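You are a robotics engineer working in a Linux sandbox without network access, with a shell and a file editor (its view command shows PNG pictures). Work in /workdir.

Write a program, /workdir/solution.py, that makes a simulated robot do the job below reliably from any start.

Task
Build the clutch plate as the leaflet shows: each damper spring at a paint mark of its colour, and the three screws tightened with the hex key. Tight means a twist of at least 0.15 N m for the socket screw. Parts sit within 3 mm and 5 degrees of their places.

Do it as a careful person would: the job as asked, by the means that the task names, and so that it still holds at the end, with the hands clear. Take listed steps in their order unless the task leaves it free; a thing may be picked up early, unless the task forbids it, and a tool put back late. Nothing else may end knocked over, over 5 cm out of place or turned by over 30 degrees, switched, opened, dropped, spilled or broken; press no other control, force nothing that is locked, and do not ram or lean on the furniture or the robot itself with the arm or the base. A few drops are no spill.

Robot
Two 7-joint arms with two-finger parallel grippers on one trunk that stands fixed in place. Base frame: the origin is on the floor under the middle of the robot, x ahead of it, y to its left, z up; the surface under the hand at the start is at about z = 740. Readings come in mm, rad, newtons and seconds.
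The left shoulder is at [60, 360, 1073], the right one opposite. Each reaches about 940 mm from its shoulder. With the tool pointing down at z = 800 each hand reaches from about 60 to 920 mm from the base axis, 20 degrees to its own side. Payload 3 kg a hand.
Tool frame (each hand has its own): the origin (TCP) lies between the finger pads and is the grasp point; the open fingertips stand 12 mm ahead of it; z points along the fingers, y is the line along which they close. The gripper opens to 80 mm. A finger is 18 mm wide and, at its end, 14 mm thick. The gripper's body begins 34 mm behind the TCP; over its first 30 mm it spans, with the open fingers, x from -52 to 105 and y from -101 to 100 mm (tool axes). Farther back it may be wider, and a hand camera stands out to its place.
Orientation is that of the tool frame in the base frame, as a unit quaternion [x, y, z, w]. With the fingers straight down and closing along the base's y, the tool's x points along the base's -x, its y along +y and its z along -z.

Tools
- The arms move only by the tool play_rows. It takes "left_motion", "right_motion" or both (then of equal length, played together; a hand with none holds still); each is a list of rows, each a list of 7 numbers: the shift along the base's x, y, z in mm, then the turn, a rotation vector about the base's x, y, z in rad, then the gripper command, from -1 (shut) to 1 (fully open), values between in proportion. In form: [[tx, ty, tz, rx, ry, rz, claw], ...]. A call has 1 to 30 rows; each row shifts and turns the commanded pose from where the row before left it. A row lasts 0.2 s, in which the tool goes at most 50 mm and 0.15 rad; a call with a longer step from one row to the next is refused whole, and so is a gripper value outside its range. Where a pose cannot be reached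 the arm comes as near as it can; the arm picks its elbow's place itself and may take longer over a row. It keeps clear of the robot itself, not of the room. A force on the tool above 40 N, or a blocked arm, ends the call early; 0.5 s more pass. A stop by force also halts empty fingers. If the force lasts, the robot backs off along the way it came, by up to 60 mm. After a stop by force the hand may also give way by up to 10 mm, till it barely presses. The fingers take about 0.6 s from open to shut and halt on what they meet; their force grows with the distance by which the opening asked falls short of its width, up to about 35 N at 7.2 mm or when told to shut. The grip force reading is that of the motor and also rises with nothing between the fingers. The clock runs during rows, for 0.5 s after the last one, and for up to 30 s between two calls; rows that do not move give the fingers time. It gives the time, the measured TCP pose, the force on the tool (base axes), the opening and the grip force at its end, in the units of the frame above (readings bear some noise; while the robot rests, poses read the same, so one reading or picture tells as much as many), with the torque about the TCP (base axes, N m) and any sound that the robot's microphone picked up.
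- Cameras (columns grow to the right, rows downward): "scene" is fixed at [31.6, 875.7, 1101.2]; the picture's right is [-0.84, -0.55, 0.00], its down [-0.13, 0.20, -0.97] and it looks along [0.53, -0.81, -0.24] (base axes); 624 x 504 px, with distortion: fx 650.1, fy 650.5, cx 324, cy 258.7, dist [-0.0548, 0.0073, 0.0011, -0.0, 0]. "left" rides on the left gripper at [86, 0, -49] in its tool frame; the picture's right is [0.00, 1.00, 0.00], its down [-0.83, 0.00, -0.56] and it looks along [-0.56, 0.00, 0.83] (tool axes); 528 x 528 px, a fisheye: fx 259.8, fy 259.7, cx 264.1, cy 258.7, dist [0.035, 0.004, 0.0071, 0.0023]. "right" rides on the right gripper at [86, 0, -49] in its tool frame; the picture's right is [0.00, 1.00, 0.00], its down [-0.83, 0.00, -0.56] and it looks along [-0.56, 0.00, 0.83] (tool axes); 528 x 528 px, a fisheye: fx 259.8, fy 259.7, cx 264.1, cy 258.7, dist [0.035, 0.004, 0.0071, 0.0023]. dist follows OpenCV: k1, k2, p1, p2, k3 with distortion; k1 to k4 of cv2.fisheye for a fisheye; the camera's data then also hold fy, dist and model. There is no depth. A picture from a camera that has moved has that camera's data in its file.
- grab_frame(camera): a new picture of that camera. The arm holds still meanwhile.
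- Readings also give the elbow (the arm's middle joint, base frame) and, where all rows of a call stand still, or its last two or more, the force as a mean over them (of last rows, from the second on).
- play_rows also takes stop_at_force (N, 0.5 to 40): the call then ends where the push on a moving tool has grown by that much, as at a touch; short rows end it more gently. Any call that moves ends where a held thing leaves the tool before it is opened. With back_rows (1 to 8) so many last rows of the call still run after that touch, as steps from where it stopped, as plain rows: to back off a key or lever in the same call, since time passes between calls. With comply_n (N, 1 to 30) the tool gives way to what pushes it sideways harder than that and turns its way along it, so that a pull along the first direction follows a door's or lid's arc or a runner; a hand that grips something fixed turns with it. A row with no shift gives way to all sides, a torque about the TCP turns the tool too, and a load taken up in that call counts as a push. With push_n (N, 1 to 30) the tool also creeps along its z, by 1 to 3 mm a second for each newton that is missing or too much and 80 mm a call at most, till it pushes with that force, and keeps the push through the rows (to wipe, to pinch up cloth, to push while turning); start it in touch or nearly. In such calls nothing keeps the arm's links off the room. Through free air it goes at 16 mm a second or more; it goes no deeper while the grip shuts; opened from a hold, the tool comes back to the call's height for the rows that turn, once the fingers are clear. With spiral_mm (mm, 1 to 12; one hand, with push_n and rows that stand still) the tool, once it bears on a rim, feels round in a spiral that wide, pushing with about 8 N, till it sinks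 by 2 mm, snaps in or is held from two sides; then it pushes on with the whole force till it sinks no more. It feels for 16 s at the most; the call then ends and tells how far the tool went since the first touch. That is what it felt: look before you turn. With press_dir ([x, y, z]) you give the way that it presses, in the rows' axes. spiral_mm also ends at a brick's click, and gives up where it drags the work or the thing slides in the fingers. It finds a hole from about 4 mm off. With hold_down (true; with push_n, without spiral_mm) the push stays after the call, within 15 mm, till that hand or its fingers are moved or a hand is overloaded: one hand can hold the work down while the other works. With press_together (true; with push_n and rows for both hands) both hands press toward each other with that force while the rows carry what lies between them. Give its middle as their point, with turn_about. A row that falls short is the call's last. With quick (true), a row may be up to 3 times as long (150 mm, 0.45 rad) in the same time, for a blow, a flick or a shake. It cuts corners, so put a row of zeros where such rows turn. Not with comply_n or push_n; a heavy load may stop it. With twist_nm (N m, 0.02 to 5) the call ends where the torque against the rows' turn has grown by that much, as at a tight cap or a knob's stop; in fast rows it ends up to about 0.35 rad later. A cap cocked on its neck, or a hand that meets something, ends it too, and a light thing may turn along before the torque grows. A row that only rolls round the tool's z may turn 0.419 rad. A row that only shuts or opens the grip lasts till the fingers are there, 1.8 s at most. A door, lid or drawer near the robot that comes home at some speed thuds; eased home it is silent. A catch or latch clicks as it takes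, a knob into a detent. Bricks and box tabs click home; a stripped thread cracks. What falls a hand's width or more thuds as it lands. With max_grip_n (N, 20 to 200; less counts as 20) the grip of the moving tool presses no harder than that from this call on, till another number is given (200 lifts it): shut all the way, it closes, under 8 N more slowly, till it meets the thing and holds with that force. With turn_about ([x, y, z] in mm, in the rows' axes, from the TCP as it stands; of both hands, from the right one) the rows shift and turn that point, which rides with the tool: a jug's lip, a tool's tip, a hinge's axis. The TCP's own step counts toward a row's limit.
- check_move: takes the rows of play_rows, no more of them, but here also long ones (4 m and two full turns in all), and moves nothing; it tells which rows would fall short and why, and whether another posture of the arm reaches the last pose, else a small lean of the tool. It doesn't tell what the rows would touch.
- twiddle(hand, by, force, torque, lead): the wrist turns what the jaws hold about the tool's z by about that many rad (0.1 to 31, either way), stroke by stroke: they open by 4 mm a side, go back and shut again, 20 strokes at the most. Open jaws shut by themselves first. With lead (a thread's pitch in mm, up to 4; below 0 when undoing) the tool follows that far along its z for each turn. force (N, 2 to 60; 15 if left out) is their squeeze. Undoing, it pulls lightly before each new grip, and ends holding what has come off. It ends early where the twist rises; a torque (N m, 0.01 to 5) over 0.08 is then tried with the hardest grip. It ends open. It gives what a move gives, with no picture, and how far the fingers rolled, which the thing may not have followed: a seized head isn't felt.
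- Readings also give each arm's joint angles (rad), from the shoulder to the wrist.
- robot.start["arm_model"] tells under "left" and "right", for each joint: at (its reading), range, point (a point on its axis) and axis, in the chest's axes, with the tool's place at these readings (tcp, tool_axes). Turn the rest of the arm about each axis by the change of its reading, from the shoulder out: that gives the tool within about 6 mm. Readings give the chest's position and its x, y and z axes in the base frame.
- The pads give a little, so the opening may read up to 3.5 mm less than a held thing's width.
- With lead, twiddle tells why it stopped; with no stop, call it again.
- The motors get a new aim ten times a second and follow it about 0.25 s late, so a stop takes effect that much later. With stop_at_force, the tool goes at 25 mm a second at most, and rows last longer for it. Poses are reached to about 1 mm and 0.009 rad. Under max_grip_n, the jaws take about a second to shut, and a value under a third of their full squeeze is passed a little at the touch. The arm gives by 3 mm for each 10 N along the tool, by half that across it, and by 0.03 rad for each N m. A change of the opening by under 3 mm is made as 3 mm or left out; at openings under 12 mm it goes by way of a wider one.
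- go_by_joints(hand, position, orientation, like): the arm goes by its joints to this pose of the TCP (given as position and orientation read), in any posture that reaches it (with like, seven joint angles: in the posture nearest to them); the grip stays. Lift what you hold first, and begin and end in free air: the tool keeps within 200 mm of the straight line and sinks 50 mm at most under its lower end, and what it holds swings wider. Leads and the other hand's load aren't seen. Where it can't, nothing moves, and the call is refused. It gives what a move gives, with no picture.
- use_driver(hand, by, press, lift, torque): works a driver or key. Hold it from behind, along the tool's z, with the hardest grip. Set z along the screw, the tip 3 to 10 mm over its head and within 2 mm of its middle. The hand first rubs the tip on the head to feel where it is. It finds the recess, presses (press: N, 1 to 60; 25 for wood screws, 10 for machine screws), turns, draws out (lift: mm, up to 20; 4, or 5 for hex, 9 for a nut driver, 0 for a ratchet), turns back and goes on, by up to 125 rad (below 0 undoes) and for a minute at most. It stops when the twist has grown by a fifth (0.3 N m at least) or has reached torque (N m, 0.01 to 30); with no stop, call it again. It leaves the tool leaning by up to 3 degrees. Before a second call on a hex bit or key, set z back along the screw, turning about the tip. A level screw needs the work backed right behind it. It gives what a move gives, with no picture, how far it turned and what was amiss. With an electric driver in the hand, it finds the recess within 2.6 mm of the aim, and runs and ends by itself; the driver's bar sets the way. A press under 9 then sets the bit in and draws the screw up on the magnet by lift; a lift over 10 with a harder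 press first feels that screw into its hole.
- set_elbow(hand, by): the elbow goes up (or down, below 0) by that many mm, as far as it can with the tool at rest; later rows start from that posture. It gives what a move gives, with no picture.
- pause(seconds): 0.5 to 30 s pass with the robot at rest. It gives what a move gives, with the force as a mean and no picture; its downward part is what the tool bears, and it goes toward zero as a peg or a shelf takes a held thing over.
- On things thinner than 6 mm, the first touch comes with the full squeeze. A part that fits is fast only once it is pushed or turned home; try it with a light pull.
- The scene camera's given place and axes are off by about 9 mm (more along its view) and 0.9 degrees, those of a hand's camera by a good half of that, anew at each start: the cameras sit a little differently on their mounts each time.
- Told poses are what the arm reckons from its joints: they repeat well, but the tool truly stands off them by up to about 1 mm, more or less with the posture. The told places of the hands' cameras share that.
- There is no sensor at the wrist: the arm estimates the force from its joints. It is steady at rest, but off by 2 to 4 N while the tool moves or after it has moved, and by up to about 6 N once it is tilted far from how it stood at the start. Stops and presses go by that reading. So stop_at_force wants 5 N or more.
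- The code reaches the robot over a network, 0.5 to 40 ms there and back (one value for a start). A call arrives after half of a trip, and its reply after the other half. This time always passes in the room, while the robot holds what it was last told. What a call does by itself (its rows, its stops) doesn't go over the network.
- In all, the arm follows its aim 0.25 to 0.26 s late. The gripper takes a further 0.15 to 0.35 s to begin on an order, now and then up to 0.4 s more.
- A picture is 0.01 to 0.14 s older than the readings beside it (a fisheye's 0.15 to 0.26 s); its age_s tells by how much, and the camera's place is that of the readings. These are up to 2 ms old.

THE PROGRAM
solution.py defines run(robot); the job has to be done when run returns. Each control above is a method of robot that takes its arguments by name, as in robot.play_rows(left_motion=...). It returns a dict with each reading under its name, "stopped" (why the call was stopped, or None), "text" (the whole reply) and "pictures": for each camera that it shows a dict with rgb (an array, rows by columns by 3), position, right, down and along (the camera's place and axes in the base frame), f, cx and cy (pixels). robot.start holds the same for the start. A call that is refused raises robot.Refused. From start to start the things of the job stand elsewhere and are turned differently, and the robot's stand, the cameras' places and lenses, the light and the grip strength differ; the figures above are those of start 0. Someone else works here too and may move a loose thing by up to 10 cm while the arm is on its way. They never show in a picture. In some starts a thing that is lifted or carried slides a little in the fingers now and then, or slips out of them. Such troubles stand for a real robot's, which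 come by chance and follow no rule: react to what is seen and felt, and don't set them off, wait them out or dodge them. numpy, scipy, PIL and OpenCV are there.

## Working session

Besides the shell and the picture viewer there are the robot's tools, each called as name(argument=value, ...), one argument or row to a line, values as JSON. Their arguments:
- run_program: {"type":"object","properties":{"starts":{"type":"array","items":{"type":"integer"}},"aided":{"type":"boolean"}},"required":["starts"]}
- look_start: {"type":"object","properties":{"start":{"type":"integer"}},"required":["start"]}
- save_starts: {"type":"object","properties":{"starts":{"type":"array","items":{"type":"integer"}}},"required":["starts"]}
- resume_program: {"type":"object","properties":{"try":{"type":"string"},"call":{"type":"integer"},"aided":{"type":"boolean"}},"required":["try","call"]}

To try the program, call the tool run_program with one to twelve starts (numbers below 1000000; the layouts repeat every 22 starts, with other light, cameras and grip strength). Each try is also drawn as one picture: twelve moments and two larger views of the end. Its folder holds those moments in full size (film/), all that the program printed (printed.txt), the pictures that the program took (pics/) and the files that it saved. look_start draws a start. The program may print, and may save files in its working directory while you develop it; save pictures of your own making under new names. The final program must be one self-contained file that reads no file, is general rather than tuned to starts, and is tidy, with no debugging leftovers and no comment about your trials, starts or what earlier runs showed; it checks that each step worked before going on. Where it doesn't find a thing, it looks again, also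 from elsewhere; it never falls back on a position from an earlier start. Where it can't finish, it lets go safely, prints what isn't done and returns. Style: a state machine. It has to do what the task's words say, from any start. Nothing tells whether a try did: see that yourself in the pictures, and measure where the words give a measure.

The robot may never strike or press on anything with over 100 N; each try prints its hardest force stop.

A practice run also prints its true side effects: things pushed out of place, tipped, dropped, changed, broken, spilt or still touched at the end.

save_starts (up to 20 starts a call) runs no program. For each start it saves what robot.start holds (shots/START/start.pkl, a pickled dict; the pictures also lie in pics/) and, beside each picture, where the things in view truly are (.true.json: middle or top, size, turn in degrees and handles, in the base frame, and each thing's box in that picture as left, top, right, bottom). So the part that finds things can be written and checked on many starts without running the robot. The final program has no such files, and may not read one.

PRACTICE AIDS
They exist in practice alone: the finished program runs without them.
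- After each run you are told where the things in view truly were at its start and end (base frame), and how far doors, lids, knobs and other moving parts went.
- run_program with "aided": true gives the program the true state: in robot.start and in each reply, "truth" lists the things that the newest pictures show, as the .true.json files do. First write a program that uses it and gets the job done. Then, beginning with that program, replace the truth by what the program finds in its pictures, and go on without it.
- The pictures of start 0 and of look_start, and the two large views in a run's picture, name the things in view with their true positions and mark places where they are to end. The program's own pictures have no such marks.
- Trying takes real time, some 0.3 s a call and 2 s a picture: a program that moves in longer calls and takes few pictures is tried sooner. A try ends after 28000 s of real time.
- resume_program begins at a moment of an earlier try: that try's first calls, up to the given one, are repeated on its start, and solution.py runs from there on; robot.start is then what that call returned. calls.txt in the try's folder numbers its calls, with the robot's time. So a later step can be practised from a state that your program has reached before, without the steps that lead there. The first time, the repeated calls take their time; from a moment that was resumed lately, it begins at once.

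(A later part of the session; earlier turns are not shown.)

```bash
cd /workdir && cat src/c_shapes.py src/d_parts.py
```

```text
# ---------------------------------------------------------------- the parts' outlines

RED, YELLOW, BLUE, STEEL = (1, -1.3, 0.3), (-0.3, 1.3, -1), (-1, 0, 1), (-1, 0, 1)
ORANGE, BRIGHT = (1.6, -2, 0.4), np.float32([1, 0, -0.6])
UPRIGHT = attitude(0, np.pi / 2)
KEY_LENGTH = 108
SIXTHS = round_the_clock(6) + np.pi / 6
THIRDS = round_the_clock(3) + np.pi / 3
MARK_RADIUS, WINDOW_RADIUS, POST_RADIUS = 85.5, 52.0, 70.0


def turned(outline, angle):
    return carry(frame(turn=angle * Z), np.reshape(outline, (-1, 3))).reshape(-1, 6)


def circle(radius, centre=(0, 0, 0)):
    """Outline points with their outward normals; a negative radius makes a hole."""
    ways = heading(round_the_clock(int(16 + 1.5 * abs(radius))))
    return np.c_[centre + radius * ways, ways]


def oblong(long, wide):
    rows = [(t * long, side * wide / 2, 0, 0, side, 0) for side in (-1, 1) for t in np.linspace(-0.4, 0.4, 8)]
    rows += [(side * long / 2, t * wide, 0, side, 0, 0) for side in (-1, 1) for t in np.linspace(-0.33, 0.33, 6)]
    return np.array(rows)


def window(angle, radius, wide, long):
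    """Outline of an oblong hole that lies across the given heading."""
    rows = turned(oblong(long, wide), np.pi / 2) * [1, 1, 1, -1, -1, -1]
    return turned(rows + [radius, 0, 0, 0, 0, 0], angle)


def paint_mark(angle):
    normals = heading(np.r_[round_the_clock(12) + np.pi / 12, np.repeat([0, np.pi], 5)])
    along = np.r_[np.sign(normals[:12, 1]), np.tile(np.linspace(-0.8, 0.8, 5), 2)]
    return turned(np.c_[MARK_RADIUS * X + 10.3 * along[:, None] * Y + 3.5 * normals, normals], angle)


def hub_rims():
    rim = circle(74)
    notches = [window(angle, 68, 10, 16.5)[np.r_[8:28]] for angle in THIRDS]
    return [rim[np.cos(3 * bearing(rim.T)) > -0.88], *notches, *[window(a, WINDOW_RADIUS, 20.6, 36.6) for a in SIXTHS]]


def cover_rims():
    holes = [circle(-4.3, POST_RADIUS * heading(angle)) for angle in THIRDS]
    return [circle(80), *holes, *[window(a, WINDOW_RADIUS, 16, 37) for a in SIXTHS]]


class Plate:
    """A flat part with a boss (radius, height) in its middle; the origin lies in its top face."""

    contrast, least, sure = 0.02, 0.4, 0.6
    play = (2, 2, 2, 2, 2, 4)
    leans = [frame(turn=lean * way) for lean in (0.1, 0.22, 0.34) for way in heading(round_the_clock(8))]

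    def __init__(self, rims, thickness, tint, folds, boss=(0, 0)):
        self.rims, self.thickness, self.tint, self.folds, self.boss = np.vstack(rims), thickness, tint, folds, boss
        self.blocks = [self.rims[:, :3], circle(boss[0], boss[1] * Z)[:, :3]]
        self.hull = self.rims[:, :3] - thickness * Z

    def sharpness(self, strips):
        change = rate(strips) / (strips.mean((1, 2), keepdims=True) + 10)
        return length(change) if self.tint is None else -change @ unit(np.array(self.tint, float))

    def steadied(self, pose):
        """The pose made level if it nearly is."""
        return frame(place_of(pose), bearing(pose[:3, 0]) * Z) if pose[2, 2] > 0.995 else pose

    def outline(self, eye):
        """The points of the outline that the eye sees, with their outward normals."""
        points, normals = self.rims[:, :3].copy(), self.rims[:, 3:]
        points[dot(normals, eye - points) > 0, 2] -= self.thickness
        sight = unit(eye - points)
        normals = unit(normals * sight[:, 2:] - Z * dot(normals, sight)[:, None])
        seen = np.ones(len(points), bool)
        for level in np.linspace(0.2, 1, 5) * self.boss[1]:
            crossing = points + sight * ((level - points[:, 2]) / sight[:, 2])[:, None]
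            seen &= length(crossing[:, :2]) > self.boss[0] + 1.5
        return points[seen], normals[seen]


class Ring(Plate):
    """A ring's inner wall lies in the shade, so its hole shows by the upper edge."""

    def outline(self, eye):
        points, normals = super().outline(eye)
        points[length(points[:, :2]) < 25, 2] = 0
        return points, normals


class Rod:
    """A dark part made of cylinders (from, to, radius) along its x axis."""

    AROUND = np.roll(heading(round_the_clock(28)), 1, axis=1)

    def __init__(self, *sections):
        self.sections = sections
        self.blocks = [np.vstack([x * X + r * self.AROUND for x in ends]) for *ends, r in sections]
        self.hull = np.vstack(self.blocks)

    def sharpness(self, strips):
        tone = strips @ BRIGHT / (strips.mean((1, 2))[:, None] + 10)
        return 1.5 * either_way(rate(tone) - rate(tone, 5))

    def steadied(self, pose):
        """The pose without roll, and at a rise at which the part rests if it is near one."""
        rise = np.arcsin(np.clip(pose[2, 0], -1, 1))
        nearest = min(self.rises, key=lambda other: abs(other - rise))
        return frame(place_of(pose)) @ attitude(bearing(pose[:3, 0]), nearest if abs(nearest - rise) < self.slack else rise)

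    def rim(self, x, radius, eye, outward):
        """A circle round the axis: its points, and their normals across the line of sight, on the outward side."""
        points = x * X + radius * self.AROUND
        normals = unit(np.cross(np.cross(X, self.AROUND), eye - points))
        return np.c_[points, normals * np.sign(dot(normals, outward))[:, None]]

    def outline(self, eye):
        rows = []
        for start, end, radius in self.sections:
            for x, outward in ((start, -1), (end, 1)):
                on_edge = (self.AROUND @ eye > radius) != (outward * (eye[0] - x) > 0)
                rows.append(self.rim(x, radius, eye, self.AROUND + outward * X)[on_edge])
            swing = np.arccos(min(1, radius / length(eye[1:])))
            for way in np.roll(heading(bearing(eye[1:]) + np.array([-swing, swing])), 1, axis=1):
                rows.append(np.r_[radius * way, way] + np.outer(np.arange(start + 1.5, end - 1, 1.5), np.eye(6)[0]))
        points, normals = np.hsplit(np.vstack(rows), 2)
        probes = points + 0.8 * normals
        sight = eye - probes
        seen = np.ones(len(points), bool)
        for start, end, radius in self.sections:
            span = np.sort((np.array([[start], [end]]) - probes[:, 0]) / (sight[:, 0] + 1e-9), axis=0)
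            nearest = np.clip(-dot(probes[:, 1:], sight[:, 1:]) / dot(sight[:, 1:], sight[:, 1:]), *span)
            seen &= length(probes[:, 1:] + nearest[:, None] * sight[:, 1:]) > radius
        return points[seen], normals[seen]


class Screw(Rod):
    """A socket screw, or its head alone; the x axis points from the tip to the head."""

    sure, play = 0.5, (2, 2, 2, 0, 15, 15)
    rises, slack = (np.pi / 2, -np.pi / 2, 0.02, 0.27), 0.1

    def outline(self, eye):
        """The outline with the socket and the neck, where they show."""
        rows, way = [np.hstack(super().outline(eye))], unit(eye)
        if way[0] > 0.4:
            rows.append(self.rim(10, 3.2, eye, self.AROUND)[::2])
        if way[0] < 0.7:
            rows.append(self.rim(2, 6.5, eye, X)[self.AROUND @ unit(way - way[0] * X) > (0.75 if way[0] > 0 else 0.3)])
        return np.hsplit(np.vstack(rows), 2)


class Painted(Rod):
    """A cylinder of a strong colour."""

    contrast, least, sure, folds = 0.06, 0.56, 0.7, 2
    play = (3, 3, 3, 0, 10, 10)
    rises, slack = (0,), 0.06
    leans = [attitude(0, rise) for rise in (0.35, -0.35)]

    def __init__(self, long, wide, tint):
        super().__init__((-long / 2, long / 2, wide / 2))
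        self.rims, self.tint = oblong(long, wide), tint

    def sharpness(self, strips):
        return -0.3 * rate(np.clip((hue(strips, self.tint) - 0.25) / 0.35, 0, 1))


class Key(Painted):
    """The hex key by its handle; the shaft hangs from the handle's middle."""

    def __init__(self):
        super().__init__(76, 16, ORANGE)
        self.hull = np.vstack([self.hull, carry(UPRIGHT, KEY_SHAFT.hull[::7])])


class Shaft(Rod):
    """The key's shaft, of which the hand's camera sees the lower end; the tip counts threefold."""

    sure, play = 0.7, (0, 0, 0, 0, 3, 3)
    leans = [frame(turn=0.06 * ring * np.roll(way, 1)) for ring in range(1, 6) for way in heading(round_the_clock(6 * ring))]

    def outline(self, eye):
        points, normals = super().outline(eye)
        counts = (points[:, 0] < 45 - KEY_LENGTH) + 2 * (points[:, 0] < 1 - KEY_LENGTH)
        return points.repeat(counts, 0), normals.repeat(counts, 0)


KEY_SHAFT = Shaft((-KEY_LENGTH, -8, 3.2))
SCREW_HEAD = Screw((2, 9.8, 6.4))
STEEL_ON_STEEL = {'hub': Plate(hub_rims(), 0, None, 3, (21.5, 26)), 'cover': Plate(cover_rims(), 0, None, 3, (26, 20))}
MARKS = Plate([paint_mark(a) for a in SIXTHS], 0, (1, 0, -1), 6, (15, 46))
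WINDOWS = Plate([window(a, WINDOW_RADIUS, 16, 36.6) for a in SIXTHS], 0, (1, 0, -1), 6, (15, 46))


# ---------------------------------------------------------------- the parts and the leaflet's steps

COVER_LEVEL, FACING_LEVEL, DISC_LEVEL, BOARD_LEVEL, TABLE_LEVEL = 794.8, 780.3, 778.3, 752.3, 740.3
DISC_RADIUS = 140
SPARE_PLACES = [(x, side * y) for x in (-40, 30, 90) for y in (210, 290) for side in (-1, 1)]
KEY_STAND = (-144, -350)
LEAD = 1.25

# rest: height of the origin over what the part lies on. alike: turns that leave the part the same.
# entry: lift from which it is lowered onto its seat. drop: least lift at which it is let go.
# leeway: how early it may touch down on its seat, having slid in the jaws.
# pat: the jaws' opening for a pat on the seated part, and the height of its top there over the origin.
Kind = namedtuple('Kind', 'name shape side rest holds alike entry drop leeway pat', defaults=[None])
# A way to hold a part: the hand's pose in the part's frame, and the jaws before and in the grip, give or take.
# plunge: how much deeper the fingertips go if nothing stops them.
Hold = namedtuple('Hold', 'cost pose opening width give plunge', defaults=[2.5, 0])
Part = namedtuple('Part', 'kind pose hold', defaults=[None])


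def spins(count, axis=Z):
    return np.array([frame(turn=angle * axis) for angle in round_the_clock(count)])


def ring(name, thickness, tint):
    holds = [Hold(cost, hand_pose((12 + gap - thickness) * Z), 68, 57.1, plunge=1.8) for cost, gap in ((0, 0.4), (3, 1.4))]
    shape = Ring([circle(29.3), circle(-21.8)], thickness, tint, None)
    return Kind(name, shape, 'right', thickness, holds, spins(36), 30, 3, 2.5, (48, 0))


def spring(name, tint):
    """Taken by its ends, a spring lies centred in the jaws; its sides are the second choice."""
    holds = [Hold(cost + abs(offset) / 2, hand_pose((0, offset, height), np.pi / 2), opening, 34.5)
             for cost, height, opening in ((0, 15, 48), (4, 16.5, 42)) for offset in (0, -3, 3)]
    holds += [Hold(cost + abs(offset) / 6, hand_pose((offset, 0, height)), opening, 18.5)
              for cost, height, opening in ((5, 9, 30), (9, 15.5, 25)) for offset in (0, -6, 6)]
    alike = np.vstack([spins(2) @ frame(turn=roll * X) for roll in (0, -0.12, 0.12, -0.24, 0.24)])
    return Kind(name, Painted(34, 19.4, tint), 'left', 10, holds, alike, 18, 5.5, 2.5, (12, 9.7))


def boss_holds(height, width):
    return [Hold(0, hand_pose(height * Z, yaw), width + 14, width) for yaw in np.arange(4) * np.pi / 6]


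def screw_holds():
    """By the head, at these angles to the screw."""
    return [Hold(cost, frame(6 * X, np.radians(angle - 90) * Y) @ frame((offset, 0, -depth)), 22, 12.2)
            for angle in (0, 10, -10, 20, -20, 32, 45, 56, 63, 69, 74)
            for cost, offset, depth in ((0, 0, 7), (0.3, 0, 9.3), (2, 3, 9.3), (2, -3, 9.3), (3, 5.5, 9.3), (3, -5.5, 9.3))]


def pinches(screw):
    """Rough holds from above that take a screw anyhow as it lies, good enough to carry it to a free place."""
    hull, head, holds = carry(screw, SCREW.shape.hull), carry(screw, 6 * X), []
    for yaw in round_the_clock(36):
        closing = heading(yaw + np.pi / 2)
        across = (hull - head) @ closing
        tips = np.r_[head[:2], hull[:, 2].min() + 1.8] + closing * (across.min() + across.max()) / 2
        skew = abs(np.sin(2 * (yaw - bearing(screw[:3, 0])))) * length(screw[:2, 0])
        for pitch in (0, 0.15, -0.15, 0.3, -0.3, 0.45, -0.45):
            pose = inverse(screw) @ hand_pose(tips, yaw, pitch)
            for offset in (0, 2.5, -2.5, 5, -5, 7, -7):
                lift = max(0, 9 * abs(pitch) - offset * pitch)
                holds.append(Hold(offset ** 2 / 12 + skew + lift, pose @ frame((offset, 0, -12 - lift)), 28, 14, 9.5))
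    return holds


def key_holds():
    slants = [0 * Z, *[slant * way for slant in (0.17, 0.28, 0.38) for way in heading(round_the_clock(8))]]
    return [Hold(4 * length(slant), hand_pose(0 * Z, 0, *slant[:2]), 34, 15.2) for slant in slants]


WASHER = ring('friction washer', 3, RED)
BLUE_RING = ring('preload ring', 2, BLUE)
RED_SPRING, YELLOW_SPRING = spring('red spring', RED), spring('yellow spring', YELLOW)
HUB = Kind('hub', Plate(hub_rims(), 6, STEEL, 3, (21.5, 26)), 'left', 6, boss_holds(17, 43), spins(3), 48, 0, 8.5, (50, 0))
COVER = Kind('cover', Plate(cover_rims(), 2.5, STEEL, 3, (26, 11.5)), 'right', 2.5, boss_holds(13.5, 51.9),
             spins(3), 34, 0, 8.5, (58, 0))
SCREW = Kind('screw', Screw((-9.7, 2, 3.8), *SCREW_HEAD.sections), 'right', 10, screw_holds(), spins(36, X), 11, 0, 2.5)
KEY = Kind('hex key', Key(), 'right', KEY_LENGTH, key_holds(), spins(2), 55, 0, 12)
KEY_IN_STAND = frame((*KEY_STAND, BOARD_LEVEL + KEY_LENGTH - DISC_LEVEL), np.pi / 2 * Z)


def leaflet(colours):
    """The parts in their order with their seats; colours tells which spring each paint mark asks for."""
    springs = [Part(kind, frame(WINDOW_RADIUS * heading(angle) + 6 * Z, (angle + np.pi / 2) * Z))
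               for kind in (RED_SPRING, YELLOW_SPRING) for angle, mark in zip(SIXTHS, colours) if mark is kind]
    screws = [Part(SCREW, frame(POST_RADIUS * heading(angle) + 22 * Z) @ UPRIGHT) for angle in THIRDS]
    return [Part(WASHER, frame(3 * Z)), Part(HUB, frame(9 * Z)), *springs, Part(WASHER, frame(12 * Z)),
            Part(BLUE_RING, frame(14 * Z)), Part(COVER, frame(16.5 * Z)), *screws, Part(KEY, KEY_IN_STAND)]


def resting(kind, place, turn, level):
    """The pose in which a part, so turned, just touches a surface."""
    return frame((*place[:2], level - carry(turn, kind.shape.hull)[:, 2].min())) @ turn


def stands():
    """Poses of a screw that stands on its tip on the disc's facing."""
    return [(6, resting(SCREW, 118 * heading(angle), UPRIGHT, FACING_LEVEL - DISC_LEVEL))
            for angle in np.radians(np.arange(90, 271, 15))]


def beds(kind):
    """Poses in which a part can be laid on the board. A screw is best left with its head towards the robot."""
    rises = (0, 0.27, 0.6, -0.45, -0.65) if kind is SCREW else (0,)
    return [(14 + abs(yaw) + 5 * abs(rise), resting(kind, place, attitude(np.pi + yaw, rise), BOARD_LEVEL - DISC_LEVEL))
            for place in SPARE_PLACES for yaw in (0, -0.8, 0.8, -1.6, 1.6) for rise in rises]
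```

```bash
cd /workdir && cat src/e_room.py src/f_arm.py
```

```text
# ---------------------------------------------------------------- room to move

BOARD = ((-174, -392), (152, 392))
TABLE_EDGE, WALL = -221, -615
PEGS = [(-74, y) for y in (-190, -265, -340)]
CUPS = [(-142, y) for y in (-180, -228, -276)]
FIXTURES = [((0, 0), DISC_RADIUS, DISC_LEVEL), ((0, 0), 15, 824), (KEY_STAND, 11, 785),
            *[(117.5 * way[:2], 22.5, FACING_LEVEL) for way in heading(round_the_clock(48))],
            *[(POST_RADIUS * heading(angle)[:2], 7, 791.8) for angle in THIRDS],
            *[(peg, 24, 760.3) for peg in PEGS], *[(peg, 17, 767) for peg in PEGS], *[(cup, 10, 765) for cup in CUPS]]


@lru_cache(maxsize=None)
def hand_points(opening):
    """Points that fill the hand, from boxes in the tool frame: (x from, to, y from, to, z from, to, spacing)."""
    gap = opening / 2
    boxes = [(-half, half, *sorted([side * gap, side * (gap + thick)]), *span, 3)
             for side in (-1, 1) for half, thick, span in ((9, 14, (-8, 12)), (11, 28, (-34, -8)))]
    boxes += [(-23, 23, -103, 103, -60, -33, 9), (-29, 29, -103, 103, -98, -60, 9), (-33, 33, -105, 105, -150, -98, 11),
              (-54, -28, -27, 27, -92, -50, 9), (28, 80, -9, 9, -108, -68, 9), (76, 116, -16, 16, -92, -52, 9),
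              (-46, 46, -46, 46, -260, -105, 13)]
    clouds = []
    for x0, x1, y0, y1, z0, z1, spacing in boxes:
        ticks = [np.linspace(a, b, int((b - a) / step) + 2) for a, b, step in
                 ((x0, x1, spacing), (y0, y1, spacing), (z0, z1, 2 * spacing))]
        clouds.append(np.stack(np.meshgrid(*ticks), -1).reshape(-1, 3))
    return np.vstack(clouds)


def hand_with(load, opening):
    """The hand and its load as points in the tool frame."""
    points = hand_points(round(opening))
    return np.vstack([points, carry(load.pose, load.kind.shape.hull)]) if load else points


class Room:
    """The heights of all that stands on the table, on a grid of 1 mm round the disc."""

    CORNER, SIZE = np.array([-450, -800]), (1000, 1600)

    def __init__(self, disc):
        self.disc = disc
        self.built, self.loose = [Part(KEY, disc @ KEY_IN_STAND)], []

    def at(self, place, level):
        """A place on the board in the base frame."""
        return np.r_[carry(self.disc, np.r_[place, 0])[:2], level]

    def holes(self):
        """The poses of a screw that stands in a cup or, not yet turned, in a post."""
        places = [self.at(cup, 763.3) for cup in CUPS] + [self.at(POST_RADIUS * heading(a)[:2], 800.3) for a in THIRDS]
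        return [frame(place) @ UPRIGHT for place in places]

    def cells(self, points):
        cells = carry(inverse(self.disc), points)[..., :2] - self.CORNER
        return np.clip(cells.round().astype(int), 0, np.array(self.SIZE) - 1)

    def heights(self, margin=0, parts=()):
        """The map with the fixtures, the built and the given parts, all widened by the margin."""
        heights = np.full(self.SIZE, TABLE_LEVEL, np.float32)
        (x0, y0), (x1, y1) = np.array(BOARD) + [[-margin], [margin]] - self.CORNER
        heights[x0:x1, y0:y1] = BOARD_LEVEL
        xs, ys = (np.arange(size) + corner for size, corner in zip(self.SIZE, self.CORNER))
        heights[:, np.abs(ys + 40) < 290 + margin] += np.clip(3 * (xs - 165 + margin), 0, 265)[:, None]
        heights[:, ys < WALL + 10 + margin] = 3000
        blocks = [circle(radius, self.at(place, top))[:, :3] for place, radius, top in FIXTURES]
        blocks += [carry(part.pose, block) for part in (*self.built, *parts) for block in part.kind.shape.blocks]
        for block in sorted(blocks, key=lambda block: block[:, 2].max()):
            outline = cv2.convexHull(self.cells(block)[:, ::-1].astype(np.int32))
            cv2.fillConvexPoly(heights, outline, block[:, 2].max())
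            cv2.polylines(heights, [outline], True, block[:, 2].max(), max(1, 2 * margin))
        return heights

    def maps(self, parts=(), margins=(8, 4, 2, 1)):
        """Maps with ever smaller margins, each with a cost for the crowding."""
        return [(self.heights(margin, parts), 4 / margin ** 1.5) for margin in margins]

    def under(self, heights, points):
        cells = self.cells(points)
        return heights[cells[..., 0], cells[..., 1]]

    def headroom(self, heights, points):
        return (points[..., 2] - self.under(heights, points)).min(-1)

    def ground(self, point):
        """The point at the level on which things lie around it."""
        return np.r_[point[:2], np.median(self.under(self.heights(), point + 100 * heading(round_the_clock(24))))]

    def settled(self, part, eye):
        """The part moved along the line of sight to where it rests on what lies under it."""
        heights, pose = self.heights(), part.pose
        for _ in range(2):
            level = np.percentile(self.under(heights, carry(pose, part.kind.shape.hull)), 70)
            pose = along_sight(pose, eye, level + part.kind.rest)
        return Part(part.kind, pose)

    def surfaces(self, part):
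        """The levels on which the lowest point of a part may lie."""
        radius = length(part.kind.shape.hull[:, :2]).max() + 6
        around = np.vstack([place_of(part.pose) + r * heading(round_the_clock(24)) for r in (0, radius / 2, radius)])
        levels, counts = np.unique(self.under(self.heights(), around), return_counts=True)
        return levels[counts > 2]

    def seated(self, part):
        """The part moved onto the surface that it all but touches, if there is one."""
        gaps = self.surfaces(part) - carry(part.pose, part.kind.shape.hull)[:, 2].min()
        gap = min(gaps, key=abs, default=np.inf)
        return Part(part.kind, shifted(part.pose, gap * Z)) if abs(gap) < 2.5 else part

    def way_out(self, part):
        """The shift that draws a part out from under the disc's rim."""
        points = carry(inverse(self.disc) @ part.pose, part.kind.shape.hull)
        depth = DISC_RADIUS + 5 - length(points[points[:, 2] < -9, :2]).min(initial=np.inf)
        return max(depth, 0) * unit((place_of(part.pose) - place_of(self.disc)) * (1, 1, 0))


def along_sight(pose, eye, level):
    sight = place_of(pose) - eye
    return shifted(pose, sight * (level - pose[2, 3]) / sight[2])


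# ---------------------------------------------------------------- an arm

PARKS = {'left': (400, 470, 1250), 'right': (400, -360, 1370)}
Choice = namedtuple('Choice', 'cost pose hold part', defaults=[None] * 3)
NO_CHOICE = Choice(np.inf)


def cost_of(choice):
    return choice.cost


class Arm:
    """One arm with its gripper and its camera."""

    def __init__(self, robot, side):
        self.robot, self.side, self.room = robot, side, None
        model, start = robot.start['arm_model'][side], robot.start
        chest = np.array(start['chest axes']).T
        self.pivots = start['chest position'] + np.array(model['point']) @ chest.T
        self.axes = unit(np.array(model['axis']) @ chest.T)
        self.limits, self.zero = np.array(model['range']), np.array(model['at'])
        self.home = frame(start['chest position'] + chest @ model['tcp'],
                          Rotation.from_matrix(chest @ np.array(model['tool_axes']).T).as_rotvec())
        self.mirror = np.array([model['axis'][0][2], 1] * 4)[:7].round()
        self.note(start)
        self.goal, self.opening = self.pose, 80
        self.mount, self.gain = inverse(self.pose) @ told_pose(start['pictures'][side]), 1.0
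        self.disc = None  # the disc as this arm sees it
        self.load = None  # the part in the jaws, with its pose in the tool frame
        self.failures = []  # poses that were tried in vain

    def note(self, reply):
        self.stopped = reply.get('stopped')
        turn = Rotation.from_quat(reply[self.side + '_orientation']).as_rotvec()
        self.pose = frame(reply[self.side + '_position'], turn)
        self.joints = np.array(reply[self.side + '_joint angles'])
        self.width, self.twist = reply[self.side + '_width'], reply[self.side + '_moment'][2]

    # ---- kinematics

    def reach(self, joints):
        """The tool's pose at these joint angles."""
        pose = np.eye(4)
        for pivot, axis, angle in zip(self.pivots, self.axes, joints - self.zero):
            pose = pose @ frame(pivot, axis * angle) @ frame(-pivot)
        return pose @ self.home

    def postures(self, pose):
        """Joint angles that give the pose, over the range of the last joint, and how strained each is."""
        x, y, z, p = pose[:3].T
        q7 = np.linspace(*self.limits[6], 230) * self.mirror[6]
        u = np.outer(np.sin(q7), y) - np.outer(np.cos(q7), x)
        v = p - 207 * z - 88 * u - self.pivots[0]
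        with np.errstate(invalid='ignore'):
            q4 = 0.467 + np.arccos((dot(v, v) - 326.6 ** 2 - 392.8 ** 2) / (2 * 326.6 * 392.8))
            c4, s4 = np.cos(q4), np.sin(q4)
            along = 384 + 316 * c4 + 82.5 * s4
            q6 = np.arctan2(dot(v, u), v @ z) - np.arccos(along / np.hypot(dot(v, u), v @ z))
        a5 = np.outer(np.cos(q6), z) + np.sin(q6)[:, None] * u
        e5 = (v - along[:, None] * a5) / (82.5 * c4 - 82.5 - 316 * s4)[:, None]
        a4, a6 = np.cross(a5, e5), np.cross(u, z)
        a3 = c4[:, None] * a5 - s4[:, None] * e5
        lean = np.where(dot(np.cross(Z, a3), a4) < 0, -1, 1)
        q1 = np.arctan2(lean * a3[:, 1], lean * a3[:, 0])
        q2 = lean * np.arccos(np.clip(a3[:, 2], -1, 1))
        a2 = heading(q1 + np.pi / 2)
        q3 = np.arctan2(dot(np.cross(a2, a4), a3), dot(a2, a4))
        q5 = np.arctan2(dot(np.cross(a4, a6), a5), dot(a4, a6))
        joints = np.c_[q1, q2, q3, q4, q5, q6, q7] * self.mirror
        slack = np.minimum(np.minimum(joints - self.limits[:, 0], self.limits[:, 1] - joints).min(1), q4 - 0.65)
        elbow = self.pivots[0] + 316 * a3 + 82.5 * np.cross(a4, a3)
        gap = elbow[:, 1] - self.room.at((0, WALL), 0)[1]
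        strain = q3 ** 2 + q5 ** 2 + 0.03 / np.maximum(slack, 0.01) + (np.maximum(200 - gap, 0) / 40) ** 2
        wrist = v + self.pivots[0]
        clear = (gap > 150) & (wrist[:, 2] > np.where(length(wrist - self.room.at(KEY_STAND, 860)) < 130, 940, 880))
        usable = (slack > 0.04) & clear & (np.abs(q3) < 1.6) & (np.abs(q5) < 1.6)
        return joints, np.where(usable, strain, np.inf)

    def points(self):
        return hand_with(self.load, max(self.opening, self.width))

    def choose(self, options, points, maps, limit=np.inf):
        """The cheapest pose that the arm reaches and where these points of the hand have room.

        An option may hold a whole stack of poses."""
        stacks = [np.reshape(option.pose, (-1, 4, 4)) for option in options]
        owners, poses = np.repeat(np.arange(len(options)), list(map(len, stacks))), np.vstack(stacks)
        costs = np.hstack([option.cost + 4 * slant_of(stack) for option, stack in zip(options, stacks)])
        costs += sum(4 * ((apart(poses, other) < 4) & (turn_between(poses, other) < 0.2)) for other in self.failures)
        hopeful = np.flatnonzero((costs < limit) & (slant_of(poses) < 1.32))
        samples = points[::37] @ poses[hopeful, :3, :3].transpose(0, 2, 1) + place_of(poses[hopeful])[:, None]
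        best = NO_CHOICE
        for index in sorted(hopeful[self.room.headroom(maps[-1][0], samples) > 0.2], key=costs.__getitem__):
            pose, cost = poses[index], costs[index]
            if cost >= limit:
                break
            cloud = carry(pose, points)
            cost += next((crowding for heights, crowding in maps if self.room.headroom(heights, cloud) > 0.2), np.inf)
            if cost < limit:
                cost += max(self.postures(shifted(pose, lift * Z))[1].min() for lift in (0, 45))
            if cost < limit:
                best, limit = options[owners[index]]._replace(cost=cost, pose=pose), cost
        return best

    def stroke(self, pose, heights):
        """The widest clockwise turn about the upright through the tool: the pose that it begins in, and its angle."""
        poses, joints = [spun(pose, -angle, place_of(pose)) for angle in round_the_clock(36)], np.full((36, 7), np.nan)
        for index, turned_pose in enumerate(poses):
            postures, strains = self.postures(turned_pose)
            if strains.min() < 2.5 and self.room.headroom(heights, carry(turned_pose, hand_points(24))) > 0.2:
                joints[index] = postures[strains.argmin()]
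        links = (np.abs(np.roll(joints, -1, 0) - joints).max(1) < 0.4) & (np.abs(joints[:, 6]) < 2.6)
        runs = [np.argmin(np.r_[np.roll(links, -index), False]) for index in range(36)]
        return poses[np.argmax(runs)], max(runs) * np.pi / 18

    # ---- motion

    def play(self, rows, **options):
        for first in range(0, len(rows), 30):
            motion = [[*map(float, row), self.opening / 40 - 1] for row in rows[first:first + 30]]
            self.note(self.robot.play_rows(**{self.side + '_motion': motion}, **options))
            if self.stopped:
                self.goal = self.pose
                return False
        return True

    def follow(self, poses, **options):
        """Move through the poses, a row each. Tells whether the move ran to its end."""
        rows = [np.r_[place_of(after) - place_of(before), rotation_of(after @ inverse(before))]
                for before, after in zip([self.goal, *poses], poses)]
        self.goal = poses[-1]
        done = self.play(rows, **options)
        if 'push_n' in options:
            self.goal = shifted(self.goal, (self.pose[2, 3] - self.goal[2, 3]) * Z)
        return done

    def slide(self, pose, step=30.0, **options):
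        """Move in a straight line."""
        shift, turn = place_of(pose) - place_of(self.goal), rotation_of(pose @ inverse(self.goal))
        count = int(np.ceil(max(length(shift) / step, length(turn) / 0.14, 1)))
        return self.follow([frame(place_of(self.goal) + share * shift, share * turn) @ frame(-place_of(self.goal)) @ self.goal
                            for share in np.arange(1, count + 1) / count], **options)

    def turn(self, angle, point, lead=0.0, step=0.14, **options):
        """Turn clockwise about the upright through a point, sinking by the lead for each full turn."""
        count = int(np.ceil(abs(angle) / step))
        return self.follow([shifted(spun(self.goal, -part, point), -lead * part / (2 * np.pi) * Z)
                            for part in angle * np.arange(1, count + 1) / count], **options)

    def glide(self, pose, step=30.0):
        """Move in a straight line through free air."""
        if not self.slide(pose, step) or length(place_of(self.pose) - place_of(pose)) > 5:
            raise Trouble(f'the {self.side} arm did not get to its place')

    def feel(self, pose, force=7.0, step=3.0):
        """Move gently till the hand meets something. Returns the way that was left to go."""
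        self.slide(pose, step, stop_at_force=force)
        return length(place_of(self.pose) - place_of(pose))

    def lift(self, height, step=15.0):
        self.glide(shifted(self.goal, height * Z), step)

    def wait(self, seconds):
        self.note(self.robot.pause(seconds=seconds))

    def grip(self, opening):
        if opening != self.opening:
            self.opening = opening
            self.play([np.zeros(6)])

    def travel(self, pose):
        """Go to a pose, as low as the things on the way allow. A load is carried gently."""
        if apart(pose, self.goal) < 2 and turn_between(pose, self.goal) < 0.05:
            return self.glide(pose, 20)
        start, end, first, last = self.route(pose)
        self.failures.append(pose)
        if start[2, 3] > self.goal[2, 3] + 1:
            self.glide(start, 20)
        if (self.load and max(slant_of(start), slant_of(end)) < 0.6) or not self.swing(end, last):
            self.trace(end, first, last)
            if np.abs(self.joints - last).max() > 0.6:
                self.swing(end, last)
        if end[2, 3] > pose[2, 3]:
            self.glide(pose, 20)
        self.failures.pop()

    def route(self, pose):
        """The lowest free way to a pose: its two ends, and the joint angles there."""
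        heights = self.room.heights(18, self.room.loose)
        points = self.points()
        for level in range(780, 1200, 20):
            start, end = raised(self.goal, level), raised(pose, level)
            (starts, early), (ends, late) = self.postures(start), self.postures(end)
            early += length(starts - self.joints) ** 2
            if np.isinf(late.min()) or (level > self.goal[2, 3] and not np.isfinite(early).any()):
                continue
            first, last = starts[np.nanargmin(early)] if level > self.goal[2, 3] else self.joints, ends[late.argmin()]
            if all(self.room.headroom(heights, carry(self.reach(joints), points)) > 14
                   for joints in np.linspace(first, last, 16)):
                return start, end, first, last
        self.failures.append(pose)
        raise Missed(f'the {self.side} arm has no free way')

    def swing(self, pose, joints):
        """Go to a pose by the joints. Tells whether the robot found a way."""
        turn = Rotation.from_matrix(pose[:3, :3]).as_quat()
        try:
            self.note(self.robot.go_by_joints(hand=self.side, position=place_of(pose).tolist(),
                                              orientation=turn.tolist(), like=joints.tolist()))
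        except self.robot.Refused:
            return False
        self.goal = self.pose if self.stopped else pose
        if self.stopped:
            raise Trouble(f'the {self.side} arm was stopped on its way')
        return True

    def trace(self, pose, first, last):
        """Go to a pose in short rows, along the way that the tool takes between two postures."""
        errors = [inverse(self.reach(joints)) @ end for joints, end in ((first, self.goal), (last, pose))]
        errors = [np.r_[place_of(error), 100 * rotation_of(error)] for error in errors]
        poses = np.array([moved(self.reach(joints), error)
                          for joints, error in zip(np.linspace(first, last, 300), np.linspace(*errors, 300))])
        steps = np.maximum(length(np.diff(place_of(poses), axis=0)) / 24, turn_between(poses[1:], poses[:-1]) / 0.12)
        if not self.follow([*poses[1:][np.diff(np.cumsum(steps) // 1, prepend=0) > 0], pose]):
            raise Trouble(f'the {self.side} arm was stopped on its way')
        if length(place_of(self.pose) - place_of(pose)) > 5 and not self.swing(pose, last):
            raise Trouble(f'the {self.side} arm did not get to its place')

    def park(self):
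        self.travel(hand_pose(PARKS[self.side]))

    # ---- sight

    def look(self):
        self.wait(0.5)
        picture = self.robot.grab_frame(camera=self.side)['pictures'][self.side]
        return View(picture, self.pose @ self.mount, self.gain)

    def look_at(self, point, height, yaw=0.0, insist=0.3, slant=0.2, aside=0.0):
        """Take a picture of a point from a height; slant and aside set the camera off, as shares of the height."""
        options = []
        for turn in wrapped(round_the_clock(12)):
            sight = carry(frame(turn=(yaw + turn) * Z), (slant, aside, -1))
            for pitch, roll, _ in [0 * Z, *0.2 * heading(round_the_clock(8)), *0.4 * heading(round_the_clock(8))]:
                pose = hand_pose(point - height * sight, yaw + turn, pitch, roll) @ frame(-place_of(self.mount))
                askew = np.arccos(min(1, unit(sight) @ (pose @ self.mount)[:3, 2]))
                cost = insist * abs(turn) + 2 * np.hypot(pitch, roll) + 20 * max(0, askew - 0.55)
                options += [Choice(cost + back / 25, shifted(pose, -back * sight)) for back in (0, 50)]
        pose = self.choose(options, self.points(), self.room.maps(self.room.loose, [20])).pose
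        if pose is None:
            raise Missed(f'the {self.side} camera cannot be brought there')
        self.travel(pose)
        return self.look()
```

```bash
cd /workdir && sed -n 1,290p src/h_job.py
```

```text
# ---------------------------------------------------------------- the job

LOOKOUTS = {'left': [(-50, 310), (60, 400), (-120, 420), (-20, 0), (-120, 150), (-70, -200)],
            'right': [(-70, -240), (60, -340), (-120, -380), (-20, 0), (-120, -100), (-70, 200)]}
SEARCH = [0 * X, *0.9 * heading(round_the_clock(6)), *1.7 * heading(round_the_clock(12))]
SIDEWAYS = (0, 1, 1, 0, 0, 0)
SEATED_HEAD = 802.6  # level of a screw's top when it is home
LEFT_FOR_KEY = 1.6  # how far above that the fingers leave it
TWIST = 0.3
PATIENCE = 10  # setbacks that one step may have


def measure(room, part, views):
    """The pose of a part from several views; the first of them gave its rough place."""
    if part.kind is SCREW:
        return measure_screw(room, part, views)
    shape, eye = part.kind.shape, views[0].eye
    pose, share = fit(views, shape, part.pose, shape.play)
    if share < shape.sure:
        turns = [frame(turn=rotation_of(part.pose)) @ lean for lean in (frame(), *shape.leans)]
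        starts = [along_sight(frame(place_of(part.pose)) @ turn, eye, resting(part.kind, 0 * Z, turn, level)[2, 3])
                  for level in room.surfaces(part) for turn in turns]
        rough = sorted((fit(views, shape, start, shape.play, (6, 3)) for start in starts), key=lambda item: -item[1])
        fine = [fit(views, shape, start, shape.play) for start, _ in rough[:4]]
        pose, share = max([(pose, share), *fine], key=lambda item: item[1])
    return confirm(room.seated(Part(part.kind, shape.steadied(pose))), shape, views)


def measure_screw(room, part, views):
    for hole in room.holes():
        if apart(hole, part.pose) < 9:
            pose, share = fit(views, SCREW_HEAD, hole, SIDEWAYS, (3, 2))
            if share > SCREW_HEAD.sure:
                return confirm(Part(SCREW, pose), SCREW_HEAD, views)
    rough = sweep(views, SCREW.shape, place_of(part.pose), room.surfaces(part))
    pose, share = fit(views, SCREW.shape, rough, SCREW.shape.play, (3, 2, 2))
    if share < 0.42:
        raise Missed('what was sighted is no screw')
    return confirm(room.seated(Part(SCREW, SCREW.shape.steadied(pose))), SCREW.shape, views)


def confirm(part, shape, views):
    """The part at its exact place on its level, if the last view still shows it there."""
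    pose = fit(views, shape, part.pose, np.c_[part.pose[:2, :3], np.zeros((2, 3))], (3, 2))[0]
    if fit(views[-1:], shape, pose, [0.3, 0.3, 0.3, 0, 0, 0], (3,))[1] < 0.25:
        raise Missed(f'the {part.kind.name} is not where it was seen')
    return Part(part.kind, pose)


def measure_key(view, pose):
    """The held key's pose, swung about its handle to where the tip shows; as it was if the tip does not show clearly."""
    shape, start = KEY_SHAFT, pose @ UPRIGHT
    shaft, share = fit([view], shape, start, shape.play)
    if share < shape.sure:
        rough = max((fit([view], shape, start @ lean, shape.play, (6, 3)) for lean in shape.leans), key=lambda item: item[1])
        shaft, share = fit([view], shape, rough[0], shape.play)
    return shaft @ inverse(UPRIGHT) if share > shape.sure else pose


def key_on(screw, load, yaw=0.0):
    """The hand's pose with the key upright and its tip on a screw's head."""
    return frame(place_of(screw) + (10 + KEY_LENGTH) * Z, yaw * Z) @ inverse(load.pose)


class Job:
    """The state machine. Each state is a method that returns the next one."""

    def __init__(self, robot):
        self.robot, self.room = robot, None
        self.arms = {side: Arm(robot, side) for side in ('left', 'right')}
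        self.arm, self.parked = None, set()
        self.todo, self.untightened = [], []
        self.step = None  # the step whose seat the part in hand goes to
        self.target, self.views = None, []  # the grasp that is planned, and the views that it rests on
        self.socket, self.stroke, self.misses = None, 0, 0  # where the key turns, and how far at a time
        self.setbacks, self.lost_at = 0, None

    def use(self, side):
        """Work with this arm, the other being out of the way."""
        for other in self.arms.keys() - self.parked - {side}:
            self.arms[other].park()
        self.arm, self.parked = self.arms[side], self.arms.keys() - {side}
        if self.arm.disc is not None:
            self.room.disc = self.arm.disc
        return self.arm

    # ---- getting ready

    def find_disc(self):
        left = self.arms['left']
        views = [View(picture, told_pose(picture)) for picture in map(self.robot.start['pictures'].get, self.arms)]
        for place in ((520, 200, 1080), (680, 150, 1080), None):
            found = [item for view in views for item in spot(view, WINDOWS, (600, 0, DISC_LEVEL), 260, 3)]
            score, pose = max(found, key=lambda item: item[0], default=(0, None))
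            if score > 0.55:
                break
            if place is None:
                raise Trouble('the clutch disc is not in sight')
            left.glide(hand_pose(place))
            views = [left.look()]
        self.room = Room(frame(place_of(pose), wrapped(rotation_of(pose)[2], np.pi / 3) * Z))
        for arm in self.arms.values():
            arm.room = self.room
        return self.calibrate

    def calibrate(self):
        """Learn where each camera truly sits, and read the paint marks."""
        for side in ('left', 'right'):
            if self.arms[side].disc is not None:
                continue
            arm, views, tools = self.use(side), [], []
            for yaw, slant, aside in ((-1.2, 0.2, 0), (0, 0.35, 0.4), (0, 0.35, -0.4), (1.2, 0.2, 0)):
                views.append(arm.look_at(place_of(self.room.disc), 180 + 15 * self.setbacks, yaw, 2, slant, aside))
                tools.append(arm.pose)
            arm.mount, disc = calibrate(views, tools, arm.mount, self.room.disc)
            bare_steel = np.vstack([radius * heading(round_the_clock(60)) for radius in (32, 72)])
            arm.gain = 100 / np.median([view.colours_at(carry(disc, bare_steel)) for view in views], (0, 1))
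            marks = np.median([view.colours_at(carry(disc, MARK_RADIUS * heading(SIXTHS))) for view in views], 0)
            colours = [RED_SPRING if hue(c, RED) > hue(c, YELLOW) else YELLOW_SPRING for c in marks * arm.gain]
            if colours.count(RED_SPRING) != 3:
                raise Trouble('the paint marks cannot be read')
            arm.disc = self.room.disc = disc
            self.room.built = [Part(KEY, disc @ KEY_IN_STAND)]
            self.todo = leaflet(colours)
        return self.next_step

    def next_step(self):
        self.setbacks = 0
        for arm in self.arms.values():
            arm.failures = []
        if self.todo and self.todo[0].kind is KEY:
            self.room.loose += [part for part in self.room.built if part.kind is KEY]
            self.room.built = [part for part in self.room.built if part.kind is not KEY]
        return self.find if self.todo else self.finish

    # ---- planning

    def grasp(self, part):
        """The easiest grasp of a part that also lets the hand do the next thing with it."""
        kind, best = part.kind, NO_CHOICE
        maps = self.room.maps([other for other in self.room.loose if apart(other.pose, part.pose) > 9])
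        groups = [[Choice(hold.cost, part.pose @ kind.alike @ hold.pose, hold, part)] for hold in kind.holds]
        stood_up = part.pose[2, 0] > 0.99 and part.pose[2, 3] > DISC_LEVEL
        if kind is SCREW and not stood_up:
            groups.append([Choice(hold.cost + 6, part.pose @ hold.pose, hold, part) for hold in pinches(part.pose)])
        for group in groups:
            options = [option._replace(cost=option.cost + self.reluctance(option.pose)) for option in group]
            choice = self.arm.choose(options, hand_points(group[0].hold.opening), maps, min(best.cost, 50))
            if choice is not NO_CHOICE:
                load = Part(kind, inverse(choice.hold.pose), choice.hold)
                cost = choice.cost + self.release(load, best.cost - choice.cost, not stood_up).cost
                best = min(best, choice._replace(cost=cost + (self.effort(load) if kind is KEY else 0)), key=cost_of)
        return best

    def reluctance(self, poses):
        """A cost for turning the hand far, and for a low slant."""
        return 0.1 * turn_between(poses, self.arm.goal) + 100 * (slant_of(poses) > 0.9)

    def open_steps(self, kind):
        """The steps that come next; like parts may go in in any order."""
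        return list(takewhile(lambda step: step.kind is kind, self.todo))

    def release(self, load, limit=np.inf, may_rest=True):
        """The easiest pose from which a load can be let go: on its seat, or a screw also where it can be taken better."""
        kind, best = load.kind, NO_CHOICE
        if load.hold.give < 3:
            options = []
            for step in self.open_steps(kind):
                poses = self.arm.disc @ step.pose @ kind.alike @ inverse(load.pose)
                options += [Choice(extra / 4 + 100 * (slant_of(poses) > 0.45), shifted(poses, (kind.drop + extra) * Z), part=step)
                            for extra in (0, 2, 6)]
            best = self.arm.choose(options, hand_points(round(load.hold.width + 4)), [(self.room.heights(1), 0)], 50)
        if kind is SCREW and may_rest:
            for rests in (stands(), beds(SCREW))[load.hold.give > 3:]:
                if min(cost for cost, _ in rests) < min(best.cost, limit):
                    best = min(best, self.put_down(load, rests), key=cost_of)
        return best

    def put_down(self, load, rests):
        """The easiest pose in which a load can be put down in one of these ways."""
        options = [Choice(cost, shifted(self.arm.disc @ rest, 3 * Z) @ load.kind.alike @ inverse(load.pose))
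                   for cost, rest in rests]
        return self.arm.choose(options, hand_with(load, load.hold.opening), self.room.maps(self.room.loose, (20, 6)))

    def effort(self, load):
        """A cost for the strokes that the key, so held, needs at the screws."""
        heights = self.room.heights(4)
        poses = [key_on(self.arm.disc @ screw, load) for screw in self.untightened]
        return sum(4 / angle if angle > 1.3 else 50 for _, angle in (self.arm.stroke(pose, heights) for pose in poses))

    def take_aim(self, part):
        self.target = self.grasp(part)
        if self.target is NO_CHOICE:
            raise Missed(f'the {part.kind.name} cannot be grasped there')
        return self.target

    # ---- finding and taking a part

    def note_parts(self, view, centre, half):
        """Bring the room's loose parts up to date within a square."""
        room, wanted = self.room, [step.kind for step in self.todo]
        kinds = {kind.name: kind for kind in wanted if kind is wanted[0] or (kind.pat and kind.side == self.arm.side)}
        room.loose = [part for part in room.loose
                      if part.kind.name not in kinds or np.abs(place_of(part.pose) - centre)[:2].max() > half]
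        for kind in kinds.values():
            middle = np.r_[centre[:2], centre[2] + kind.rest]
            sighted = dark_spots(view, middle, half) if kind is SCREW else spot(view, kind.shape, middle, half)
            parts = [room.settled(Part(kind, pose), view.eye) for _, pose in sighted]
            room.loose += [part for part in parts if self.is_new(part)][:wanted.count(kind) + 2 * (kind is SCREW)]

    def is_new(self, part):
        """Whether what was sighted lies on the table and is none of the parts that are built in."""
        x = carry(inverse(self.room.disc), place_of(part.pose))[0]
        known = [other for other in self.room.built if other.kind is part.kind and part.kind is not WASHER]
        return TABLE_EDGE + 4 < x < 175 and all(apart(other.pose, part.pose) > 13 for other in known)

    def survey(self, centre):
        y = carry(inverse(self.room.disc), centre)[1]
        arm = self.use(self.arm.side if abs(y) < 160 else 'left' if y > 0 else 'right')
        self.note_parts(arm.look_at(centre, 300), centre, 210)

    def find(self):
        """Look for the next part, farther and farther afield, till one is found that a hand can take."""
        kind, tried = self.todo[0].kind, []
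        for centre in [self.lost_at, *[self.room.at(place, 0) for place in LOOKOUTS[kind.side]]]:
            if centre is not None:
                with suppress(Missed):
                    self.survey(self.room.ground(centre))
            for side in sorted(self.arms, key=lambda side: side != kind.side):
                parts = [part for part in self.room.loose if part.kind is kind
                         and not any(side == other and apart(pose, part.pose) < 10 for other, pose in tried)]
                if parts:
                    self.use(side)
                for grasp, part in sorted(zip(map(self.grasp, parts), parts), key=self.urgency):
                    tried.append((side, part.pose))
                    with suppress(Missed):
                        return self.inspect(part, grasp)
        raise Trouble(f'no {kind.name} is within reach')

    def urgency(self, candidate):
        """What lies on the disc is taken first, then what is easiest."""
        grasp, part = candidate
        return apart(part.pose, self.room.disc) > DISC_RADIUS, grasp.cost

    def inspect(self, part, grasp):
        """Look at a part from close by and plan its grasp."""
        arm, room, (kind, pose, _) = self.arm, self.room, part
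        yaw = 0 if grasp is NO_CHOICE or kind is SCREW else bearing(-grasp.pose[:3, 0])
        self.views = [arm.look_at(place_of(pose), 150, yaw)]
        self.note_parts(self.views[0], place_of(pose) - kind.rest * Z, 50)
        near = [part for part in room.loose if part.kind is kind and apart(part.pose, pose) < 22]
        if not near:
            raise Missed(f'the {kind.name} is not where it was seen')
        part = min(near, key=lambda part: apart(part.pose, pose))
        if kind is SCREW or grasp is NO_CHOICE or self.setbacks:
            self.views += [arm.look_at(place_of(part.pose), 100, yaw, 0.6, 0.5, aside) for aside in (0.7, -0.7)]
            part = measure(room, part, self.views)
        else:
            part = Part(kind, fit(self.views, kind.shape, part.pose, [4, 4, 0, 0, 0, 10])[0])
        seats = [step for step in self.open_steps(kind) if apart(arm.disc @ step.pose, part.pose) < 3]
        fallen_in = seats and (self.lost_at is not None or kind is SCREW) and kind is not KEY
        self.lost_at = None
        if fallen_in:
            self.step = seats[0]
            room.loose = [other for other in room.loose if apart(other.pose, part.pose) > 9]
            return self.run_down if kind is SCREW else self.check
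        self.take_aim(part)
        return self.pick

    def pick(self):
        arm, grasp = self.arm, self.target
        arm.grip(grasp.hold.opening)
        arm.travel(shifted(grasp.pose, 32 * Z))
        grasp = self.take_aim(measure(self.room, grasp.part, [*self.views, arm.look()]))
        self.close_on(grasp)
        way_out = self.room.way_out(grasp.part)
        if way_out.any():
            arm.lift(3)
            arm.glide(shifted(arm.goal, way_out), 8)
        arm.lift(45 if arm.load.kind is KEY else 30)
        self.check_load(arm.look())
        return self.aim_key if arm.load.kind is KEY and self.untightened else self.place

    def close_on(self, grasp):
        arm, (kind, pose, _), hold = self.arm, grasp.part, grasp.hold
        arm.grip(hold.opening)
        if turn_between(grasp.pose, arm.goal) > 0.5:
            arm.travel(shifted(grasp.pose, 32 * Z))
        arm.glide(shifted(grasp.pose, 22 * Z))
        arm.failures.append(grasp.pose)
```

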